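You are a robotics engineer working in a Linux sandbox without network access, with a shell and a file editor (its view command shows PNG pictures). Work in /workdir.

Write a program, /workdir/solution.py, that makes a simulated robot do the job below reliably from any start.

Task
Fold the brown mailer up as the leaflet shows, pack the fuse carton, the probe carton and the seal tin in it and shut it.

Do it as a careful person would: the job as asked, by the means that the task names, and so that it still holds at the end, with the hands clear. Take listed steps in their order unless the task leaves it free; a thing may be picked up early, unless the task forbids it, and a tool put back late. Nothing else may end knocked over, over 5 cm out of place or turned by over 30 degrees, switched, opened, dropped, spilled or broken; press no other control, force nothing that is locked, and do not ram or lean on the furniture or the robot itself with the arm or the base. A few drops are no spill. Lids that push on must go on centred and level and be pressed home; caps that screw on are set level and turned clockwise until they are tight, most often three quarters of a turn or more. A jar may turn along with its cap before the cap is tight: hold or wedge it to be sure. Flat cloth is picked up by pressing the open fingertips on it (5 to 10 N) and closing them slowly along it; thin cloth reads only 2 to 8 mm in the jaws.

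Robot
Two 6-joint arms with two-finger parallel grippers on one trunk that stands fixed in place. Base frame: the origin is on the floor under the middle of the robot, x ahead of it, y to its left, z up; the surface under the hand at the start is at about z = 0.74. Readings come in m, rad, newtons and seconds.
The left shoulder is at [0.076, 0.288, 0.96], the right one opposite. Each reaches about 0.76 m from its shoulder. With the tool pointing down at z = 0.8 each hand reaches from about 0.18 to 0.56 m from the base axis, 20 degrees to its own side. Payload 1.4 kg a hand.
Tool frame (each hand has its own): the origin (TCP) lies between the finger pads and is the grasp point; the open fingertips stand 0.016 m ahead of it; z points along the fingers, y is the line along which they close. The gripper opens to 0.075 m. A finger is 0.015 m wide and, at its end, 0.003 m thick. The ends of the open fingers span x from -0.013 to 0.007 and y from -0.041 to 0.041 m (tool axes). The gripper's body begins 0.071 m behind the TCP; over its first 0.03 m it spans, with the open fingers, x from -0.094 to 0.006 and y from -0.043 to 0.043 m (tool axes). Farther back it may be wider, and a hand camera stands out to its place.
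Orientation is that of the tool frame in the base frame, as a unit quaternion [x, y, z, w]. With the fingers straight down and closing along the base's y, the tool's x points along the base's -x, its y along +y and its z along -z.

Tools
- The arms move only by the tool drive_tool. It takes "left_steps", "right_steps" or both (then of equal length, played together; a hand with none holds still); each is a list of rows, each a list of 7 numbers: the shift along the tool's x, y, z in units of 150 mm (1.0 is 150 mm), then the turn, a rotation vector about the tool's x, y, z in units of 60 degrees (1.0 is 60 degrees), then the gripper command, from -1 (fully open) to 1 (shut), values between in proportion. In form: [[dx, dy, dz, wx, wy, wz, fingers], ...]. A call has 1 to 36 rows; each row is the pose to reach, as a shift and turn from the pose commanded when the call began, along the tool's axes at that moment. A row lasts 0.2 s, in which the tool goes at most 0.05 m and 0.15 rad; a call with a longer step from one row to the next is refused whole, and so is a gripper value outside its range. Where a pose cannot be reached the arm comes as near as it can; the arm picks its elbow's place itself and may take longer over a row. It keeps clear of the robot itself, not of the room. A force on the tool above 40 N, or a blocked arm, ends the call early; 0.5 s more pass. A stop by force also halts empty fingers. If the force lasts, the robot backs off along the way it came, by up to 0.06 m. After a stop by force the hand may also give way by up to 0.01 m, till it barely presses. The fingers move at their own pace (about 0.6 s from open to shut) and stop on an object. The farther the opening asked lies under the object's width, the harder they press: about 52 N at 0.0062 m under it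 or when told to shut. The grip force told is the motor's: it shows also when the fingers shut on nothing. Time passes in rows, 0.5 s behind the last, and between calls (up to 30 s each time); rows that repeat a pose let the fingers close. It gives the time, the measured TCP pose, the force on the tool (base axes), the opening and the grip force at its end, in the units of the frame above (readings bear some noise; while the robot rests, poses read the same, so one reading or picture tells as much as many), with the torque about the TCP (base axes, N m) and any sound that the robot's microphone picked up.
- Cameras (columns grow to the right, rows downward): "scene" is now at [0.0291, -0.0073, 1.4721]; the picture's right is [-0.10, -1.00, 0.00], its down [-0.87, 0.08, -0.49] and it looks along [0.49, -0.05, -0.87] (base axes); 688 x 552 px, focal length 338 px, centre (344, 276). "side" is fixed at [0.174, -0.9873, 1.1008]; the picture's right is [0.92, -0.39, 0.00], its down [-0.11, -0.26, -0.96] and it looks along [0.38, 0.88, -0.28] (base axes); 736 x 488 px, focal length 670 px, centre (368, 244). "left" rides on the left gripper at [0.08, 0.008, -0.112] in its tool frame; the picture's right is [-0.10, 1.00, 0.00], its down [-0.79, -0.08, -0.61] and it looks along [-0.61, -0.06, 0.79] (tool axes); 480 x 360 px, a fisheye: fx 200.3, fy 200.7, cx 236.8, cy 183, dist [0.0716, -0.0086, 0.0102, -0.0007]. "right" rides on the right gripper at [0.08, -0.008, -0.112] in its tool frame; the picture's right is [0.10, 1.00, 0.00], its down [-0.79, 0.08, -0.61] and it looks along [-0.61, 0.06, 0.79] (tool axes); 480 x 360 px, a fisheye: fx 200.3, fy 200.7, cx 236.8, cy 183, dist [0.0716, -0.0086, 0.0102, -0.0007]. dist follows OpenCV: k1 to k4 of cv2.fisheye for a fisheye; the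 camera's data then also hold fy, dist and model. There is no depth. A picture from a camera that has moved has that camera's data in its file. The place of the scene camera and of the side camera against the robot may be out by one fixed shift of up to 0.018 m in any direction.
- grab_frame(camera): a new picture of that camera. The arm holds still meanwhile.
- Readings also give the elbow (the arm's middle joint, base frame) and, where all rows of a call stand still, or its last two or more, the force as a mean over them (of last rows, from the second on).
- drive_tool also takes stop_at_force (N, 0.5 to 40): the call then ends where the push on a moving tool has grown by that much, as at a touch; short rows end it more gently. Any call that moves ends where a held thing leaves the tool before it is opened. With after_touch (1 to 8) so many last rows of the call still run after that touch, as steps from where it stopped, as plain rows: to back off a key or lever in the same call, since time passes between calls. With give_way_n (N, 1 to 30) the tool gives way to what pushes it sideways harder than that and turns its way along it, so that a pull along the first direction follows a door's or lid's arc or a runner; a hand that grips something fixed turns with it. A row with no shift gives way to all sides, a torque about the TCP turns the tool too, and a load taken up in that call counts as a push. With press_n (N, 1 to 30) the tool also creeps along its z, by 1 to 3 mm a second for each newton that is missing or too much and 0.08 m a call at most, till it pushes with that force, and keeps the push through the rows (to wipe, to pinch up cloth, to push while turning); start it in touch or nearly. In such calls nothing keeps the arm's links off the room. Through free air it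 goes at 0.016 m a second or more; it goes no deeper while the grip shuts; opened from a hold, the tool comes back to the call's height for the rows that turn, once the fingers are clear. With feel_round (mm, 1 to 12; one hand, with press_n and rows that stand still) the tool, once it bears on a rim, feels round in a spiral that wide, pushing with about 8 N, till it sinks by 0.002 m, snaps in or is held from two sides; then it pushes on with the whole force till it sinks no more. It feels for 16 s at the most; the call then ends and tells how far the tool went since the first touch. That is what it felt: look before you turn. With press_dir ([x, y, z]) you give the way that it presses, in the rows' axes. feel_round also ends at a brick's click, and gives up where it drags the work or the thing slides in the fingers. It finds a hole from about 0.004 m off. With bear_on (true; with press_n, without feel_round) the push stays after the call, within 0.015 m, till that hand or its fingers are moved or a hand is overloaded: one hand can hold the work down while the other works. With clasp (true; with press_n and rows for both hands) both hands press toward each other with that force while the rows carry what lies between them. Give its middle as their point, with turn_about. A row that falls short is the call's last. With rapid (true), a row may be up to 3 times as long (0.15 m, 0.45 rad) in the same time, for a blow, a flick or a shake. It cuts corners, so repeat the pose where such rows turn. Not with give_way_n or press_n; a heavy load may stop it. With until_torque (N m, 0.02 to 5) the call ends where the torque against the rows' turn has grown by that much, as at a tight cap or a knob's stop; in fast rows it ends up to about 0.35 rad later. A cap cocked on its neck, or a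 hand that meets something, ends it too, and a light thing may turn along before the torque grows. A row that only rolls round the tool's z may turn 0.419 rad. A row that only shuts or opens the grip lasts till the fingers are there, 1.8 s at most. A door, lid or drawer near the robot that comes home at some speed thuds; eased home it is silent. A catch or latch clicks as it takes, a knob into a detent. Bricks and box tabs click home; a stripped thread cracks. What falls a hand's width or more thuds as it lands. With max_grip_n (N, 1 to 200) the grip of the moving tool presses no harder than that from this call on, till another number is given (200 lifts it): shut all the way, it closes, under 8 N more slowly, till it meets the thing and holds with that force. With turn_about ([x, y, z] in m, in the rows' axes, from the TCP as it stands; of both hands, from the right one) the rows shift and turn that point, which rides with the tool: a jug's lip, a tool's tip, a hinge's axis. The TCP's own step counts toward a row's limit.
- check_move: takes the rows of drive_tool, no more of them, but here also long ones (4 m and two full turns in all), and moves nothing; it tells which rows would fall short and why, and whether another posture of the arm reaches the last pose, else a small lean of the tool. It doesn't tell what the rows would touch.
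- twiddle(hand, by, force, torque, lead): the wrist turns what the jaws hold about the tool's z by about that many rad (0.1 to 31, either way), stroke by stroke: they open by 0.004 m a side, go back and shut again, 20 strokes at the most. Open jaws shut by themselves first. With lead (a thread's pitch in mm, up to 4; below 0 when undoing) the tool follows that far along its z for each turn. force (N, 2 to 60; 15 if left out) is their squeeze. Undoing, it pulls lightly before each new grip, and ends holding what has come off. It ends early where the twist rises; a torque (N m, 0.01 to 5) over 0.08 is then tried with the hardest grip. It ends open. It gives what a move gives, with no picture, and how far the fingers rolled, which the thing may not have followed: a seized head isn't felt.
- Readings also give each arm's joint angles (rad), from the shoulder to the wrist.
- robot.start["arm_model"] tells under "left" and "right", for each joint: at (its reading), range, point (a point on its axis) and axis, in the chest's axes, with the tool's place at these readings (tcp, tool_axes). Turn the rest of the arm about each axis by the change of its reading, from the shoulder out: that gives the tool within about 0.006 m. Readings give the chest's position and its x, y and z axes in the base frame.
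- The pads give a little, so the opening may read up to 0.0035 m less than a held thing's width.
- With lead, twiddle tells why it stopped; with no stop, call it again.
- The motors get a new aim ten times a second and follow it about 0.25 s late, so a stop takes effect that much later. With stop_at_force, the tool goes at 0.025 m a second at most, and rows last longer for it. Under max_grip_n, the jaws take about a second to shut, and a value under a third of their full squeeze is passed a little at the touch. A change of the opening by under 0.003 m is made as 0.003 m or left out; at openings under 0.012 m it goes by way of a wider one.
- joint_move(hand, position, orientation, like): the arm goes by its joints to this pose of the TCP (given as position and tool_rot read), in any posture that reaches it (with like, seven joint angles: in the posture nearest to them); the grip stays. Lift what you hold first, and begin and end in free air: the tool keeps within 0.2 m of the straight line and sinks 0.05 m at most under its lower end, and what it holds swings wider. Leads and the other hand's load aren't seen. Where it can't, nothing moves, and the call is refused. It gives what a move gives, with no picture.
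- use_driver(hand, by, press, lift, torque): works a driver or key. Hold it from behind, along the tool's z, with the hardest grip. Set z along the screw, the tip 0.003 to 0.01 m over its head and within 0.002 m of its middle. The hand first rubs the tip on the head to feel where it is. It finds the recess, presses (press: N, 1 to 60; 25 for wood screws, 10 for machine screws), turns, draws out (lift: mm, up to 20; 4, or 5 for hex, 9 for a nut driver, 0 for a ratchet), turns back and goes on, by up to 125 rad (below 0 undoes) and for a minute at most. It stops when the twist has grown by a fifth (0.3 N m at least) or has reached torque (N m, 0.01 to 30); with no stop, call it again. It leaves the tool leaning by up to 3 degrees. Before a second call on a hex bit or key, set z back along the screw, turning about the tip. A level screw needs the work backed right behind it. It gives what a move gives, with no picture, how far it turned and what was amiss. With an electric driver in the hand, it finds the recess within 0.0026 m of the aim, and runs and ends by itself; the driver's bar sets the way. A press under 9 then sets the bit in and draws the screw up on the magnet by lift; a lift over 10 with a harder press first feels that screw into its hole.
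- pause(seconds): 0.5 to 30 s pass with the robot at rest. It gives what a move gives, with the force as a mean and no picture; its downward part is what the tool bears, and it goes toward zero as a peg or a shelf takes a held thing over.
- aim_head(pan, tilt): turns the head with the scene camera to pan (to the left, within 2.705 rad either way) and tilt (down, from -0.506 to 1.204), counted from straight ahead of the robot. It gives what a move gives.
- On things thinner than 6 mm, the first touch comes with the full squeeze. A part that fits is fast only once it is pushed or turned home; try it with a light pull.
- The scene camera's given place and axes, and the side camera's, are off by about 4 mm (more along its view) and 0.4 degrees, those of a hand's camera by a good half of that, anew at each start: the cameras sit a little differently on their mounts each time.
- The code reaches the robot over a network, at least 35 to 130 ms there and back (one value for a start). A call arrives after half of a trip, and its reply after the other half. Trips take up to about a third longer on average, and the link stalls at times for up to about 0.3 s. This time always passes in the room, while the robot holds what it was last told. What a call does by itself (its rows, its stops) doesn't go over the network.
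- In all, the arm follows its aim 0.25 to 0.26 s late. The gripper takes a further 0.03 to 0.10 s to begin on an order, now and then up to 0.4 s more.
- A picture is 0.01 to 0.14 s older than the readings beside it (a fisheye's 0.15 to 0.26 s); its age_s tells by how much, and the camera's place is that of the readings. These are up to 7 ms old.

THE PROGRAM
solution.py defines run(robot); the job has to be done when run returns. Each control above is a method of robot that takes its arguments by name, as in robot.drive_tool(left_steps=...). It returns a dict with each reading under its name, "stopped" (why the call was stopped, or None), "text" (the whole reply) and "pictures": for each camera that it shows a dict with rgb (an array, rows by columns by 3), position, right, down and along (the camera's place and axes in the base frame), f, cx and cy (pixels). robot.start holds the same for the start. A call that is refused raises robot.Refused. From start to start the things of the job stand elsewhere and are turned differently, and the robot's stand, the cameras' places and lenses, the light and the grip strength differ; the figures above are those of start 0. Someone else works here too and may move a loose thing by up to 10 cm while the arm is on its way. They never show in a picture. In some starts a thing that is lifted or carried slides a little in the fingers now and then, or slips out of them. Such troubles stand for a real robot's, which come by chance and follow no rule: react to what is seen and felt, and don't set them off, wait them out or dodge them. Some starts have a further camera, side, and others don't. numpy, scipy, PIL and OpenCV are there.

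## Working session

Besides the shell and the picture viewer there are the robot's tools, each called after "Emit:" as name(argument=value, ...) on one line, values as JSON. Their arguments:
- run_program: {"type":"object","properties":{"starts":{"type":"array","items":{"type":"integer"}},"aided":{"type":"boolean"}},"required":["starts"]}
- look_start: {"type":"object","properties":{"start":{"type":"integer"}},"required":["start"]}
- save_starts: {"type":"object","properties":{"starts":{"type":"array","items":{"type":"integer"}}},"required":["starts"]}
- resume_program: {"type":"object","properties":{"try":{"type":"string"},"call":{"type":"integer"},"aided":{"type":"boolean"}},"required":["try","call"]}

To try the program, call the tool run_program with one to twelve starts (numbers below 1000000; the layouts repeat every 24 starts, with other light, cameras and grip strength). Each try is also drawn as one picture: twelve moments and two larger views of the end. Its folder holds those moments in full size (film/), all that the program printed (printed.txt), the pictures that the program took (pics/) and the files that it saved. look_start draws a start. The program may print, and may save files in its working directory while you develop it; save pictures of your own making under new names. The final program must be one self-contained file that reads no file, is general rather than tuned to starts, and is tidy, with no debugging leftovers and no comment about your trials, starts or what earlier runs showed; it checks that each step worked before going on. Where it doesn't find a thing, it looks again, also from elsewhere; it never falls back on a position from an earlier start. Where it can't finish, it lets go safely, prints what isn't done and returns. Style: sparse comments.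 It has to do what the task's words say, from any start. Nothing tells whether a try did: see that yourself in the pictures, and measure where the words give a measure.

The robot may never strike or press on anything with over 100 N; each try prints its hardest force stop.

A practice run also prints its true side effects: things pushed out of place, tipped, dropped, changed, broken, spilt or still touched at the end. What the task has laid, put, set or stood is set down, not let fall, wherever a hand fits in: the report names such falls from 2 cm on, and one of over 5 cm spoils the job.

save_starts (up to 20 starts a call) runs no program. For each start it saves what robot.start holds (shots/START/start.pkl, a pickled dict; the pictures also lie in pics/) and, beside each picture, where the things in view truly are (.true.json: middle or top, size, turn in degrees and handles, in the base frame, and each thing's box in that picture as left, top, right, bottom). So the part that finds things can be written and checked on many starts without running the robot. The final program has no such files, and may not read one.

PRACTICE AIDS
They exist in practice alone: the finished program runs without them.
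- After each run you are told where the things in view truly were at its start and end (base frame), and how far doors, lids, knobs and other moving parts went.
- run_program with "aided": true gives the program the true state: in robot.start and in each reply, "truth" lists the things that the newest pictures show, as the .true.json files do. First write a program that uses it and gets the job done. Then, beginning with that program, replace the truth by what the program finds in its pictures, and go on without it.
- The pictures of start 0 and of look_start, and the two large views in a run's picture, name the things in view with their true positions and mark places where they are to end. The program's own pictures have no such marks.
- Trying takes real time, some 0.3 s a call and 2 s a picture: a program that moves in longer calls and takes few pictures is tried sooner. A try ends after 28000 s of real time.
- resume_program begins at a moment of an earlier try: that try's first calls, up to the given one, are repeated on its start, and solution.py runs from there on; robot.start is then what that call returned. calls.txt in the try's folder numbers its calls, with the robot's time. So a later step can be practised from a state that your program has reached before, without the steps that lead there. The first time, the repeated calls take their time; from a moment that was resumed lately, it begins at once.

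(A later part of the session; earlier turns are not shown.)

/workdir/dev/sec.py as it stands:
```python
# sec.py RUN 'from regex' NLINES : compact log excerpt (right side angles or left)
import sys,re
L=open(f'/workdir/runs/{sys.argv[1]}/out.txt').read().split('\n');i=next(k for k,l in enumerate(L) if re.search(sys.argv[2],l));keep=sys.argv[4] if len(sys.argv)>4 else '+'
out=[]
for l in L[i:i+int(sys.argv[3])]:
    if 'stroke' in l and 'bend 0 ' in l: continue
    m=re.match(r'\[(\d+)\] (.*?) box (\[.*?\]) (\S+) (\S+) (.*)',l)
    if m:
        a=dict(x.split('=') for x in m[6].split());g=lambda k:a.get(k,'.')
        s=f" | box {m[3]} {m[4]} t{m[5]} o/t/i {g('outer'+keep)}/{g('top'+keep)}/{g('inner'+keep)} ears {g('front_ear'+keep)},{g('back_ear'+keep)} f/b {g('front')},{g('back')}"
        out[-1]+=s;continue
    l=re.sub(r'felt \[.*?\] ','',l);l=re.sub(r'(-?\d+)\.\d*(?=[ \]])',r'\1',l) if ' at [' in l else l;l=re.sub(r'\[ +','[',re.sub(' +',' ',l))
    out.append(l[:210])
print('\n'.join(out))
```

```bash
cd /workdir; cat dev/src/c_body.py
```

```text
def block(xs, ys, zs):
    return np.array([(x, y, z) for x in xs for y in ys for z in zs], float)


def rod(a, b, radius):
    along = unit(b - a)
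    u = unit(cross(along, EX if abs(along[0]) < 0.8 else EY))
    ring = [radius * (cosd(t) * u + sind(t) * cross(along, u)) for t in range(0, 360, 45)]
    return np.array([end + r for end in (a, b) for r in ring])


def faces(piece):
    return np.unique(np.round(ConvexHull(piece).equations, 4), axis=0)


def edge_points(piece, count):
    i, j = np.triu_indices(len(piece), 1)
    return np.vstack([piece] + [piece[i] + t * (piece[j] - piece[i]) for t in np.linspace(0, 1, count + 2)[1:-1]])


# Convex pieces of a gripper in its tool frame; the finger is the +y one, shut.
FINGER = np.vstack([block((-11, 6), (0, 3), [16]), block((-94, 6), (2, 23), [-58]), block((-94, 6), (2, 23), [-72])])
PALM = [block((-94, 6), (-43, 43), (-72, -100)), block((66, 105), (-22, 22), (-105, -142))]
FINGER_FACES, PALM_FACES = faces(FINGER), [faces(piece) for piece in PALM]
PLATE = block((-300, 140), (-420, 420), (800, 890))


def hand_pieces(width):
    finger = FINGER + (0, width / 2, 0)
    return [finger, finger * (1, -1, 1)] + PALM


def limbs(T, points, dirs):
    """The rest of an arm as capsules: two ends and a radius each."""
    _, shoulder, elbow, wrist, side_motor, roll = points
    up = cross(dirs[2], unit(wrist - elbow))
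    up *= np.sign(up @ (elbow - shoulder))
    inward = dirs[4] * np.sign(dirs[4] @ (roll - side_motor))
    return [
        (*apply(T, [(-15, 0, -140), (80, 0, -125)]), 11),
        (*apply(T, [(-44, 0, -115), (-44, 0, -175)]), 36),
        (side_motor + 25 * inward, side_motor - 25 * inward, 40),
        (wrist - 20 * dirs[3], wrist + 20 * dirs[3], 42),
        (wrist, side_motor, 36),
        (elbow + 55 * up, wrist, 38),
        (elbow + 55 * up, elbow, 54),
        (shoulder, elbow, 42),
    ]


def from_segment(P, a, b):
    t = np.clip((P - a) @ (b - a) / ((b - a) @ (b - a)), 0, 1)
    return np.sqrt(np.sum((P - a - t[:, None] * (b - a)) ** 2, axis=1))


def balls(points, radius):
    return np.column_stack([points, np.full(len(points), radius)])


def apart(first, second):
    return (cdist(first[:, :3], second[:, :3]) - first[:, 3:] - second[:, 3]).min()


class Shape:
    """The room that an arm takes up in one posture."""

    def __init__(self, chain, q, width):
        self.T, points, dirs = chain.links(q)
        self.width, self.limbs = width, limbs(self.T, points, dirs)

    def pieces(self):
        hand = [apply(self.T, piece) for piece in hand_pieces(self.width)]
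        return hand + [rod(a - 0.6 * r * unit(b - a), b + 0.6 * r * unit(b - a), r) for a, b, r in self.limbs]

    def balls(self, hand_count=3):
        hand = np.vstack([edge_points(piece, hand_count) for piece in hand_pieces(self.width)])
        hand = hand[np.unique(np.round(hand / 10), axis=0, return_index=True)[1]]
        rest = [balls(np.linspace(a, b, 2 + int(np.linalg.norm(b - a) / 20)), r) for a, b, r in self.limbs]
        return np.vstack([balls(apply(self.T, hand), 0)] + rest)

    def from_balls(self, things):
        if not len(things):
            return np.inf
        P, radius = things[:, :3], things[:, 3]
        least = min((from_segment(P, a, b) - radius).min() - r for a, b, r in self.limbs)
        local = (P - self.T[:3, 3]) @ self.T[:3, :3]
        near = np.sum((local - (0, 0, -65)) ** 2, axis=1) < (190 + radius) ** 2
        if near.any():
            local, radius = local[near], radius[near]
            tests = [(local, planes) for planes in PALM_FACES]
            tests += [(local * (1, s, 1) - (0, self.width / 2, 0), FINGER_FACES) for s in (1, -1)]
            least = min([least] + [((Q @ planes[:, :3].T + planes[:, 3]).max(1) - radius).min() for Q, planes in tests])
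        return least

    def from_furniture(self, tips=True):
        """Distance from the bench top and from the plate that the arms stand on."""
        hand = np.vstack(hand_pieces(self.width))
        hand = apply(self.T, hand if tips else hand[hand[:, 2] < 0])
        ends = np.array([(*p, r) for a, b, r in self.limbs[:-2] for p in (a, b)])
        things = np.vstack([balls(hand, 0), ends])
        outside = np.maximum(things[:, :3] - PLATE.max(0), PLATE.min(0) - things[:, :3])
        plate = np.linalg.norm(np.maximum(outside, 0), axis=1) - 30
        return (np.minimum(plate, things[:, 2] - BENCH) - things[:, 3]).min()


def make_skins(step):
    skins = {}
    for name, (_, _, _, outline) in PANELS.items():
        outline = np.array(outline, np.float32)
        (x0, y0), (x1, y1) = outline.min(0), outline.max(0)
        grid = [(x, y) for x in np.arange(x0, x1, step) for y in np.arange(y0, y1, step)]
        inside = [p for p in grid if cv2.pointPolygonTest(outline, tuple(map(float, p)), True) > step / 2]
        flat = np.vstack([resample(outline, step / 2)] + inside)
        skins[name] = np.column_stack([flat, np.full(len(flat), HALF)])
    return skins


SKINS = make_skins(12.0)
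PRESS_SPOTS = [(name, vec(x, y, 2 * HALF)) for name, (_, _, _, outline) in PANELS.items()
               for x in range(-210, 211, 35) for y in range(-105, 300, 35)
               if cv2.pointPolygonTest(np.array(outline, np.float32), (x, y), True) > 18]


def card_balls(box, touched=(), lying=True):
    """The mailer as balls; panels that the hand may touch count as farther off than they are."""
    parts = [balls(apply(F, SKINS[name]), -14.0 if name in touched else HALF) for name, F in box.frames().items()]
    things = np.vstack(parts)
    return things if lying else things[things[:, 2] > BENCH + 6]
```

```bash
cd /workdir; for s in 11 20 7 2; do echo "-- 052 $s"; python3 dev/sec.py 052_start$s 'ears held box' 34 | grep " box \|heard" | cut -c1-170 | sed 's/_ear/E/g' | head -20; done
```

```text
-- 052 11
-- 052 20
-- 052 7
-- 052 2Traceback (most recent call last):
  File "/workdir/dev/sec.py", line 11, in <module>
    out[-1]+=s;continue
    ~~~^^^^
IndexError: list index out of range
Traceback (most recent call last):
  File "/workdir/dev/sec.py", line 11, in <module>
    out[-1]+=s;continue
    ~~~^^^^
IndexError: list index out of range
Traceback (most recent call last):
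  File "/workdir/dev/sec.py", line 11, in <module>
    out[-1]+=s;continue
    ~~~^^^^
IndexError: list index out of range
Traceback (most recent call last):
  File "/workdir/dev/sec.py", line 11, in <module>
    out[-1]+=s;continue
    ~~~^^^^
IndexError: list index out of range
```

```bash
cd /workdir; cat dev/src/g_bench.py; cat dev/harness.py
```

```text
def pointing(heading, tilt, camera):
    """Tool axes: fingers leaning from straight down toward heading by tilt, camera toward the given side."""
    return axes(unit(heading) * sind(tilt) - EZ * cosd(tilt), camera)


def fingertip(place, R, toward, width=0.0, force=(0, 0, 0)):
    """The aim that touches a place with the corner of the fingertips that leads toward a direction."""
    local = R.T @ toward
    point = vec(-2.5 + 8.5 * np.tanh(6 * local[0]), (width / 2 + 3) * np.tanh(6 * local[1]), 16)
    return aim_at(place, R, width, point, force)


def between(keys, count):
    spots = np.linspace(0, len(keys) - 1, count)
    legs = np.minimum(spots.astype(int), max(len(keys) - 2, 0))
    keys = [pose(R=R) for R in list(keys) + [keys[-1]]]
    return [blend(keys[i], keys[i + 1], t - i)[:3, :3] for i, t in zip(legs, spots)]


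def swing(start, goal, pivot=(0, 0, 0), turn=None):
    """Poses on the bench from start to goal along which the pivot goes straight."""
    turn = wrap(yaw_of(goal) - yaw_of(start)) if turn is None else turn
    a, b = apply(start, pivot), apply(goal, pivot)
    turns = [rot(EZ, yaw_of(start) + t * turn) for t in np.linspace(0, 1, 13)]
    return [pose(place - R @ vec(*pivot), R) for place, R in zip(np.linspace(a, b, 13), turns)]


def drag(step, panel, spot):
    """The bench's friction per unit of it, as force and torque, on a panel that is pressed at a spot and makes a step."""
    outline = np.array(PANELS[panel][3])
    low, high = outline.min(0), outline.max(0)
    u, v = (spot[:2] - low) / (high - low)
    corners = block(*zip(low, high), [0])
    forces = np.outer((1 - u, u), (1 - v, v)).reshape(4, 1) * [unit(way) for way in apply(step, corners) - corners]
    return np.r_[forces.sum(0)[:2], np.cross(corners, forces)[:, 2].sum()]


def pulls(spots, wrench):
    """The least forces at spots that add up to a force and torque."""
    levers = np.hstack([[(1, 0), (0, 1), (-y, x)] for x, y, _ in spots])
    return np.linalg.lstsq(levers, wrench, None)[0].reshape(-1, 2)


class Bench:
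    """The robot at its bench, with what it knows of the things there."""

    def __init__(self, robot):
        self.robot = robot
        self.rig = Rig(robot)
        self.eyes = Eyes(self.rig)
        self.box, self.items = None, make_items()
        self.stand, self.limits = None, None
        self.standing = balls(block(range(560, 700, 40), range(-700, 0, 40), range(760, 1000, 40)), 30.0)
        self.rng = np.random.default_rng(0)

    @property
    def fixtures(self):
        return np.vstack([self.standing] + [item.balls() for item in self.items if item.T is not None and not item.packed])

    def obstacles(self):
        return [self.fixtures] if self.box is None else [self.fixtures, card_balls(self.box)]

    def around(self, arm, *boxes, touched=()):
        """All that stands up from the bench and is in an arm's way."""
        partner = self.rig.other(arm).shape().balls() + (0, 0, 0, 14)
        return np.vstack([self.fixtures, partner] + [card_balls(box, touched, False) for box in boxes or [self.box]])

    def move(self, arm, *way, speed=60.0, **options):
        return self.rig.move({arm: way}, speed, **options)

    def arrive(self, arm, *way, within=12.0, **options):
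        """Moves a hand and makes sure that it has ended at its aim."""
        self.move(arm, *way, **options)
        if np.linalg.norm(arm.spot(way[-1].point) - way[-1].spot()) > within:
            raise Failed(f"the {arm.name} hand is off its place")

    def travel(self, arm, goal, margin=15.0):
        self.rig.travel(arm, goal, self.obstacles(), margin)

    def approach(self, arm, aim, back):
        """Brings a hand to just before its aim, making sure on the way that the mailer has stayed put."""
        need = min(6, self.room(arm, aim, self.standing) - 2)
        back = next((t * back for t in (1, 0.7, 0.4) if self.room(arm, aim.shifted(t * back), self.standing) > need), 0.2 * back)
        self.free(arm)
        self.travel(arm, aim.but(force=(0, 0, 0)).shifted(back))
        if not self.rig.other(arm).engaged:
            self.confirm(arm)
        arm.engaged = True
        self.arrive(arm, aim.but(force=(0, 0, 0)).shifted(3 * unit(back)), speed=50, within=16)

    def confirm(self, arm, allowed=4.0):
        shift, turn = gap(self.box.T, self.look("scene", arm.name).T)
        if max(shift, 1.6 * turn) > allowed:
            raise Moved("the mailer has moved")

    def withdraw(self, arm, by=None):
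        aim = arm.aim.but(force=(0, 0, 0))
        by = -35 * aim.T[:3, 2] if by is None else by
        way = [end for end in (aim.shifted(t * by) for t in (0.3, 0.65, 1)) if arm.reaches(end)]
        self.move(arm, aim, *way, speed=80, max_grip_n=200)
        arm.engaged = False

    def free(self, arm):
        """Takes a hand off whatever it presses on or holds."""
        if not arm.engaged:
            return
        here = Aim(arm.T, arm.aim.width, point=arm.aim.point)
        if arm.width > here.width + 1.5:
            self.move(arm, here, here.shifted(3 * EZ).but(width=min(arm.width + 26, OPEN)), still=3)
        else:
            self.move(arm, here, speed=80, still=0)
        self.withdraw(arm, (85 if arm.aim.width > here.width else 45) * unit(EZ - here.T[:3, 2]))

    def park(self, *arms):
        arms = arms or sorted(self.rig.arms.values(), key=lambda arm: -arm.T[2, 3])
        for arm in arms:
            self.free(arm)
        for arm in arms:
            aside = Aim(pose((230, arm.side * 520, 1000), axes(-EZ, vec(-1, -arm.side * 0.7, 0))), arm.aim.width)
            if gap(arm.T, aside.T)[0] > 20:
                self.travel(arm, aside)

    def room(self, arm, aim, things):
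        """How far an aim keeps from joint limits (a degree counts as 3 mm), furniture and things."""
        q = arm.chain.ik(aim.T)
        if q is None or arm.chain.slack(q) < 0 or apply(aim.T, TIP)[2] < BENCH - 2:
            return -100.0
        shape = Shape(arm.chain, q, aim.width)
        return min(3 * arm.chain.slack(q), shape.from_furniture(tips=False), shape.from_balls(things))

    def stroke(self, arm, stations, keys, want=13.0, freedom=(1, 1, 1)):
        """Aims through the stations, each a way to place the hand and the things around it then.

        The hand turns through the key axes, which are bent as far as it takes to get room."""
        def aims(bends):
            turned = [R @ expm(np.radians(b)) for R, b in zip(keys, bends)]
            return [place(R) for (place, _), R in zip(stations, between(turned, len(stations)))]

        def score(bends, bar):
            cost, least = 0.12 * np.linalg.norm(bends), want
            for aim, (_, things) in zip(aims(bends), stations):
                least = min(least, self.room(arm, aim, things))
                if least - cost <= bar:
                    break
            return least - cost, least

        rng, bends = np.random.default_rng(1), np.zeros((len(keys), 3))
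        best, least = score(bends, -np.inf)
        for i, size in enumerate(np.geomspace(20, 3, 240)):
            chosen = rng.random((len(keys), 1)) < 0.7
            if least >= want or i % 4 == 3:
                trial = bends * np.where(chosen, 1, 0.5)
            else:
                trial = bends + chosen * size * vec(*freedom) * rng.standard_normal(bends.shape)
            result = score(trial, best) if np.any(trial != bends) else (best, least)
            if result[0] > best:
                (best, least), bends = result, trial
        self.last_room = least, np.linalg.norm(bends)
        if least < -10:
            raise Failed(f"the {arm.name} hand has no room")
        return aims(bends)

    def teaching_view(self, arm):
        """The hand's pose above the blank whose picture tells most about the arm."""
        k = 12 * HANDS.index(arm.name)
        cov = self.eyes.cov[k:k + 12, k:k + 12]
        things = np.vstack([*self.obstacles(), self.rig.other(arm).shape().balls() + (0, 0, 0, 30)])
        rim = np.vstack([apply(F, RIMS[name][1]) for name, F in self.box.frames().items()])
        best = (0, None)
        for _ in range(400):
            place = self.box.at(0, 50, 0) + self.rng.uniform((-150, -200, 70), (120, 200, 170))
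            R = pointing(rot(EZ, self.rng.uniform(0, 360)) @ EX, self.rng.uniform(0, 60), self.rng.standard_normal(3))
            aim = Aim(pose(place, R), OPEN)
            sight = apply(inv(aim.T @ arm.mount), rim)
            shown = np.mean((np.abs(sight[:, 0]) < 1.4 * sight[:, 2]) & (np.abs(sight[:, 1] + 0.3 * sight[:, 2]) < 0.8 * sight[:, 2]))
            if shown < 0.55 or arm.side * place[1] < -60 or self.room(arm, aim, things) < 40:
                continue
            q = arm.chain.ik(aim.T)
            camera = aim.T[:3, :3] @ arm.mount[:3, :3]
            A = np.hstack([arm.chain.jacobian(q, arm.mount[:3, 3])[1], block_diag(camera, camera)])
            A /= vec(1.5, 1.5, 1.5, 0.005, 0.005, 0.005)[:, None]
            gain = np.linalg.slogdet(np.eye(6) + A @ cov @ A.T)[1] * (0.5 + shown)
            best = max(best, (gain, aim), key=lambda pair: pair[0])
        return best[1]

    def calibrate(self, rounds=6):
        for _ in range(rounds):
            names = ["scene"]
            for arm in self.rig.arms.values():
                view = self.teaching_view(arm)
                if view is not None:
                    self.travel(arm, view, 30)
                    names.append(arm.name)
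            fitted = self.eyes.learn([self.eyes.picture(name) for name in names], self.box)
            self.box = fitted or self.look()

    def look(self, *names, shift=8.0, loose=None, scan=None, guesses=()):
        """Updates the mailer from new pictures; scan gives ranges for creases, guesses whole sets of angles."""
        self.pics = pics = [self.eyes.picture(name) for name in names or ["scene"]]
        scan = scan or {}
        springy = ("lid", "tuck") if self.box.angles["top-"] > 85 else ("lid", "tuck", "front", "back")
        loose = {k: 1.5 for k in springy if self.box.angles[k] > 5} | dict.fromkeys(scan, 4) | (loose or {})

        def fitted(box, slid, reach):
            for pic in pics:
                self.eyes.place(pic)
            return fit_mailer(pics, box, slid, loose, reach=reach)

        def unlikely(box):
            return mismatch(pics, box) + 0.8 * sum(abs(box.angles[k] - self.box.angles[k]) for k in CREASES)

        def scanned(box):
            box = min([box] + [box.but(angles) for angles in guesses], key=unlikely)
            for crease, (low, high) in scan.items():
                box = min((box.but({crease: a}) for a in np.arange(low, high + 1, 3.0)), key=unlikely)
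            return box

        def tried(box, slid, reach):
            box = fitted(scanned(fitted(box, slid, reach)), shift, (7, 5, 3, 3, 2))
            box.mismatch, box.sight = unlikely(box), pics[0].match
            return box

        found = [tried(scanned(self.box), shift, (10, 7, 5))]
        if found[0].match < 0.9:
            found += [tried(box, 25, (28, 20, 14, 10, 7, 5)) for box in (self.box, found[0])]
        if max(box.match for box in found) < 0.8:
            found.append(tried(relocate(pics[0], self.box), 25, (14, 10, 7, 5)))
        if max(box.sight for box in found) < 0.7 and self.box.angles["back"] < 20:
            found += [tried(self.box.but(T=blank.T), 25, (14, 10, 7, 5)) for blank in [find_blank(pics[:1])] if blank]
        best = min(found, key=lambda box: box.mismatch)
        if best.sight < 0.3:
            raise Failed("the mailer does not look as it should")
        self.box = best
        return best

    def dragging(self, arm, places, lean, camera):
        """Aims for a fingertip that goes through places, pointing away from its arm's foot."""
        outward = [unit((place - arm.chain.points[0]) * (1, 1, 0)) for place in places]
        return [fingertip(place, pointing(out, lean, rot(EZ, camera) @ -out), -EZ) for place, out in zip(places, outward)]

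    def holds_for(self, boxes, arms):
        """For each arm a panel, a spot on it and a stance, such that the fingertips need little friction to slide the mailer."""
        samples = [boxes[i] for i in np.linspace(0, len(boxes) - 1, 4).round().astype(int)]
        standing = [np.vstack([self.fixtures, card_balls(box, lying=False)]) for box in samples]
        spots = [(name, p) for name, p in PRESS_SPOTS if all(abs(self.box.angles[k]) < 3 for k in lineage(name))
                 and min(box.at(*p)[0] for box in samples) > self.limits[0][0] + 25]
        drags = np.array([[drag(inv(a.T) @ b.T, *spot) for a, b in (boxes[:2], boxes[-2:])] for spot in spots])

        @cache
        def stance(arm, i):
            for lean, camera in self.rng.permutation([(a, b) for a in (20, 35, 50) for b in (-80, 0, 80)]):
                aims = self.dragging(arm, [box.at(*spots[i][1]) for box in samples], lean, camera)
                if all(self.room(arm, aim, things) > 20 and arm.reaches(aim.shifted(40 * EZ)) for aim, things in zip(aims, standing)):
                    return lean, camera, [Shape(arm.chain, arm.chain.ik(aim.T), 0) for aim in aims]
            return None

        def cost(choice):
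            places = [spots[i][1] for i in choice]
            need = max(np.linalg.norm(pulls(places, wrench), axis=1).max() for wrench in drags[list(choice)].sum(0))
            return need + np.linalg.norm(np.mean(places, axis=0)) / 3000 - min(np.linalg.norm(places[0] - places[-1]), 300) / 2000

        for worst, choice in sorted((cost(choice), choice) for choice in permutations(range(len(spots)), len(arms)))[:2500]:
            if worst > 1.3 or not all(stance(arm, i) for arm, i in zip(arms, choice)):
                continue
            found = [stance(arm, i) for arm, i in zip(arms, choice)]
            if len(arms) == 1 or all(a.from_balls(b.balls(1)) > 35 for a, b in zip(found[0][2], found[1][2])):
                self.note(f"slide cost {worst:.2f} {[(spots[i][0], *map(int, spots[i][1][:2]), *map(int, own[:2])) for i, own in zip(choice, found)]}")
                return [(*spots[i], *own[:2]) for i, own in zip(choice, found)]
        return None

    def slide(self, poses, arms):
        """Takes the mailer through poses under pressed fingertips, if there are places on it that suit them."""
        boxes = [self.box.but(T=T) for T in poses]
        holds = self.holds_for(boxes, arms)
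        if holds is None:
            return False
        steps = [inv(a) @ b for a, b in zip(poses, poses[1:])]
        forces = [pulls([hold[1] for hold in holds], sum(drag(step, *hold[:2]) for hold in holds)) for step in steps[:1] + steps]
        ways = {}
        self.park(*[arm for arm in self.rig.arms.values() if arm not in arms[:1]])
        for k, (arm, (_, spot, lean, camera)) in enumerate(zip(arms, holds)):
            aims = self.dragging(arm, [box.at(*spot) for box in boxes], lean, camera)
            ways[arm] = [aim.but(force=8 * box.dir(*0.45 * pull[k], -1)) for aim, box, pull in zip(aims, boxes, forces)]
            self.approach(arm, aims[0], 30 * EZ)
        self.rig.move({arm: [way[0].but(force=-8 * EZ)] for arm, way in ways.items()}, speed=30)
        self.rig.move(ways, speed=70)
        for arm in arms:
            self.note("slid", arm)
        self.rig.move({arm: [arm.aim.shifted((arm.aim.spot() - arm.spot() + arm.aim.force) * (1, 1, 0))] for arm in arms}, speed=40)
        self.box = boxes[-1]
        ends = {arm: arm.aim.shifted((arm.spot() - arm.aim.spot()) * (1, 1, 0)).but(force=(0, 0, 0)) for arm in arms}
        self.rig.move({arm: [end, end.shifted(40 * EZ)] for arm, end in ends.items()}, speed=80)
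        for arm in arms:
            arm.engaged = False
        return True
# development harness: exec'd by solution.py during experiments
import builtins
exec(open('/workdir/dev/env.py').read())
_out=open('out.txt','w')
def log(*a): builtins.print(*a,file=_out,flush=True)
class Proxy:
    def __init__(s,robot,n=0): s._r=robot; s.start=robot.start; s.n=n; s.Refused=robot.Refused; s.rec=[]; s.truth=robot.start.get('truth'); s.t=robot.start.get('time_s',0)
    def __getattr__(s,k):
        f=getattr(s._r,k)
        def call(**a):
            r=f(**a); s.n+=1; s.t=r.get('time_s',s.t)
            if r.get('truth'): s.truth=r['truth']
            s.rec.append((s.n,k,a,r))
            if k in('drive_tool','pause','joint_move'):
                for l in r['text'].split('\n'):
                    if not any(w in l for w in('_position','_rot','_force:','_torque','_width','_joint','_elbow','chest','head pan','time_s','joints allow','mean force','mean torque','stops so far')): log(f'   ![{s.n}]',l[:220])
            return r
        return call
    def save(s): pickle.dump((s.start,s.rec),open('log.pkl','wb'))
import signal,threading
def watchdog(seconds):
    def bark():
        import faulthandler
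        log('WATCHDOG'); faulthandler.dump_traceback(file=_out); os._exit(3)
    t=threading.Timer(seconds,bark); t.daemon=True; t.start()
watchdog(float(os.environ.get('DOG',6000)))
def checkpoint(job,name,**extra):
    r=job.robot; job.robot=job.rig.robot=None; pics=job.__dict__.pop('pics',None)
    pickle.dump((r.n,dump_state(job),extra),open(f'cp_{name}.pkl','wb')); job.robot=job.rig.robot=r; job.pics=pics; log(f'== checkpoint {name} call {r.n} t={r.t:.0f}')
def dump_state(o):
    if type(o).__name__ in('Bench','Folder','Job','Rig','Eyes','Arm','Aim','Mailer','Chain','Item'): return ('OBJ',type(o).__name__,{k:dump_state(v) for k,v in vars(o).items() if k not in('rig','left','right','reply') or type(o).__name__ in('Bench','Folder','Job')})
    if isinstance(o,dict): return {k:dump_state(v) for k,v in o.items()}
    if isinstance(o,list): return [dump_state(v) for v in o]
    return o
def load_state(o):
    if isinstance(o,tuple) and len(o)==3 and isinstance(o[0],str) and o[0]=='OBJ':
        c=globals().get('Job',Folder) if o[1] in('Bench','Folder','Job') else globals()[o[1]];x=c.__new__(c);x.__dict__.update({k:load_state(v) for k,v in o[2].items()});return x
    if isinstance(o,dict): return {k:load_state(v) for k,v in o.items()}
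    if isinstance(o,list): return [load_state(v) for v in o]
    return o
def restore(robot,path):
    n,state,extra=pickle.load(open('/workdir/runs/'+path+'.pkl','rb'));job=load_state(state)
    job.robot=job.rig.robot=Proxy(robot,n);job.eyes.rig=job.rig;job.rig.left,job.rig.right=job.rig.arms.values();job.extra=extra;Rig.job=job;job.rig.__dict__.setdefault('clicks',0);job.rig.recovering=False;[a.__dict__.setdefault('unsure',False) for a in job.rig.arms.values()];return job
def tell(job,tag='',cam='scene',grab=True):
    if grab: job.robot.grab_frame(camera=cam)
    T={t['name']:t for t in job.robot.truth};b=T.get('brown mailer',{})
    log(f'[{job.robot.n}]',tag,'box',[round(1000*v) for v in b.get('centre',[])],b.get('yaw'),b.get('tilt'),' '.join(f"{SHORT[k[13:]]}={t['now']:.0f}" for k,t in T.items() if 'now' in t and abs(t['now'])>.6))
    return {SHORT[k[13:]]:t['now'] for k,t in T.items() if 'now' in t}
def say(job,arm,tag=''):
    B=inv(job.box.T);R=B[:3,:3]
    log(f'[{job.robot.n}]',tag,arm.name[0],'at',apply(B,arm.spot()),'off',R@(arm.spot()-arm.aim.spot()),'push',R@arm.push(),'felt',-R@arm.felt[:3],'w %.1f'%arm.width)
def _note(job,tag,arm=None,cam=None):
    if arm: say(job,arm,tag)
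    if not arm and tag!='found': log(f'[{job.robot.n}] -- {tag}')
    if not job.robot.truth: return
    if tag=='found':
        T={t['name']:t for t in job.robot.truth}
        log(f'[{job.robot.n}] found',' | '.join(f"{i.name[:4]} "+('None' if i.T is None else f"{i.T[:2,3]} {yaw_of(i.T):.0f}{' IN'+str(apply(inv(job.box.T),i.T[:3,3])) if i.packed else ''}")+(f" ({[round(1000*v) for v in T[i.name]['centre']]} {T[i.name].get('yaw')} {T[i.name].get('tilt')})" if i.name in T else '') for i in job.items))
    elif arm and not os.environ.get('QUICK'): tell(job,tag,cam or arm.name)
Folder.note=_note
print=log
def drive(robot,first=0,last=99,cp=None,prepare=None):
    import traceback
    job=restore(robot,cp) if cp else Job(Proxy(robot));t0=time.time()
    Rig.job=job
    if prepare: prepare(job)
    try:
        for i,(name,f) in enumerate(job.stages()):
            if first<=i<=last:
                f();checkpoint(job,str(i+1));log('== DONE',i,name,f'real {time.time()-t0:.0f}')
                if i==0: log('stand',job.stand[:2,3],yaw_of(job.stand),'limits',np.array(job.limits).ravel(),'doubt',[round(job.eyes.doubt(a,a.chain.ik(pose((400,0,760),axes(-EZ,-EX)))),1) for a in job.rig.arms.values()])
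    except Exception as e:
        log('== FAILED',name,repr(e)); log(''.join(traceback.format_tb(e.__traceback__)[-1 if isinstance(e,Failed) else -4:]))
        try: job.robot.grab_frame(camera='side' if 'side' in job.robot.start['pictures'] else 'scene'); job.park()
        except Exception as e: log('park',repr(e))
    return job
_stroke=Bench.stroke
def stance_of(job,R,mirror=1):
    z,x=job.box.T[:3,:3].T@R[:,2],job.box.T[:3,:3].T@R[:,0];c=x-z*x[2]/z[2]
    return tuple(int(round(v)) for v in(np.degrees(np.arctan2(z[1],mirror*z[0])),np.degrees(np.arccos(-z[2])),np.degrees(np.arctan2(c[1],mirror*c[0]))))
def _logged_stroke(job,arm,stations,keys,*a,**k):
    way=None
    try: way=_stroke(job,arm,stations,keys,*a,**k);return way
    finally:
        if job.last_room[0]<4 or job.last_room[1]>25:
            log('   stroke',arm.name,'room %.0f bend %.0f'%job.last_room,[stance_of(job,R) for R in keys],'->',way and [stance_of(job,way[int(round(i))].T[:3,:3]) for i in np.linspace(0,len(way)-1,len(keys))])
            if os.environ.get('WHY'):
                for (p,th),R in zip(stations,between(keys,len(stations))): log('      ',stance_of(job,R),why(job,arm,p(R),th))
            if os.environ.get('SEARCH'): search(job,arm,stations,keys)
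def why(job,arm,aim,things):
    q=arm.chain.ik(aim.T)
    if q is None: return 'no ik'
    S=Shape(arm.chain,q,aim.width);return 'joints %.0f furn %.0f stand %.0f other %.0f all %.0f'%(3*arm.chain.slack(q),S.from_furniture(False),S.from_balls(job.standing),S.from_balls(job.rig.other(arm).shape().balls()+(0,0,0,14)),S.from_balls(things))
def search(job,arm,stations,keys):
    rng=np.random.default_rng(0);idx=np.linspace(0,len(stations)-1,len(keys)).round().astype(int);found=[]
    def rooms(ks): return [job.room(arm,p(R),th) for (p,th),R in zip(stations,between(ks,len(stations)))]
    log('      nominal',np.array(rooms(keys)))
    for i,R0 in zip(idx,keys):
        c=[]
        for _ in range(1500):
            R=job.axes(1,(rng.uniform(-180,180),75*rng.random()**.7,rng.uniform(-180,180)))[0];r=job.room(arm,stations[i][0](R),stations[i][1])
            c.append((min(r,16)-.03*gap(pose(R=R),pose(R=R0))[1],round(r),stance_of(job,R)))
        log('      key',i,[x[1:] for x in sorted(c,reverse=True)[:4]])
Bench.stroke=_logged_stroke
def compare(job,tag=''):
    T={t['name']:t for t in job.robot.truth or []};tr={SHORT[k[13:]]:t['now'] for k,t in T.items() if 'now' in t};b=job.box
    log(f'[{job.robot.n}] fit {tag} m={b.match:.2f} s={b.sight:.2f} n={sum(b.seen.values()):.0f}',b.T[:3,3],'%.1f'%yaw_of(b.T),'| true',[round(1000*v) for v in T.get('brown mailer',{}).get('centre',[])],T.get('brown mailer',{}).get('yaw'),' '.join(f'{k}={b.angles[k]:.0f}~{b.doubt[k]:.0f}({tr.get(k,np.nan):.0f})' for k in b.doubt if b.doubt[k]>1.5 or abs(b.angles[k]-tr.get(k,b.angles[k]))>3 or k in job.asked))
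    for p in job.pics: cv2.imwrite(f'fit_{job.robot.n}_{p.name}.jpg',overlay(p,b,2)[...,::-1],[cv2.IMWRITE_JPEG_QUALITY,88])
_look=Bench.look
def _logged_look(job,*a,**k):
    b=_look(job,*a,**k);job.asked=list(k.get('scan') or [])+list(k.get('loose') or [])
    compare(job)
    return b
Bench.look=_logged_look

_travel=Rig.travel
def _logged_travel(rig,arm,goal,things,margin=15.):
    try: return _travel(rig,arm,goal,things,margin)
    except Failed:
        for tag,aim in(('from',arm.aim),('to',goal)):
            q=arm.chain.ik(aim.T)
            if q is None: log('   travel',tag,'no ik',aim.T[:3,3]); continue
            S=Shape(arm.chain,q,aim.width);log('   travel',tag,aim.T[:3,3],np.degrees(q).round(),'slack %.0f furn %.0f things %.0f partner %.0f'%(arm.chain.slack(q),S.from_furniture(),S.from_balls(np.vstack(things)),S.from_balls(rig.other(arm).shape().balls())))
        raise
Rig.travel=_logged_travel

_drive=Rig.drive
def _logged_drive(rig,steps,options):
    text=_drive(rig,steps,options)
    if text is not None and 'held thing' not in text:
        job=rig.job;row=re.search(r'row (\d+)',text);row=int(row[1])-1 if row else -1
        for arm,own in steps.items():
            S=Shape(arm.chain,arm.read_q+arm.offset,arm.width);aim,_,C=own[min(row,len(own)-1)];qc=arm.chain.ik(C);qa=arm.chain.ik(aim.T)
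            log('     stop',arm.name,'tip',apply(S.T,TIP).round(),'aim',apply(aim.T,TIP).round(),'cmd',apply(C,TIP).round(),'q',np.degrees(arm.read_q).round(),'qc',None if qc is None else np.degrees(qc).round(),'furn %.0f stand %.0f fix %.0f other %.0f'%(S.from_furniture(False),S.from_balls(job.standing),S.from_balls(job.fixtures),S.from_balls(rig.other(arm).shape().balls())),'felt',arm.felt[:3].round(),[f.name for f in __import__('traceback').extract_stack() if 'src' in f.filename][-6:-3])
    return text
Rig.drive=_logged_drive
```

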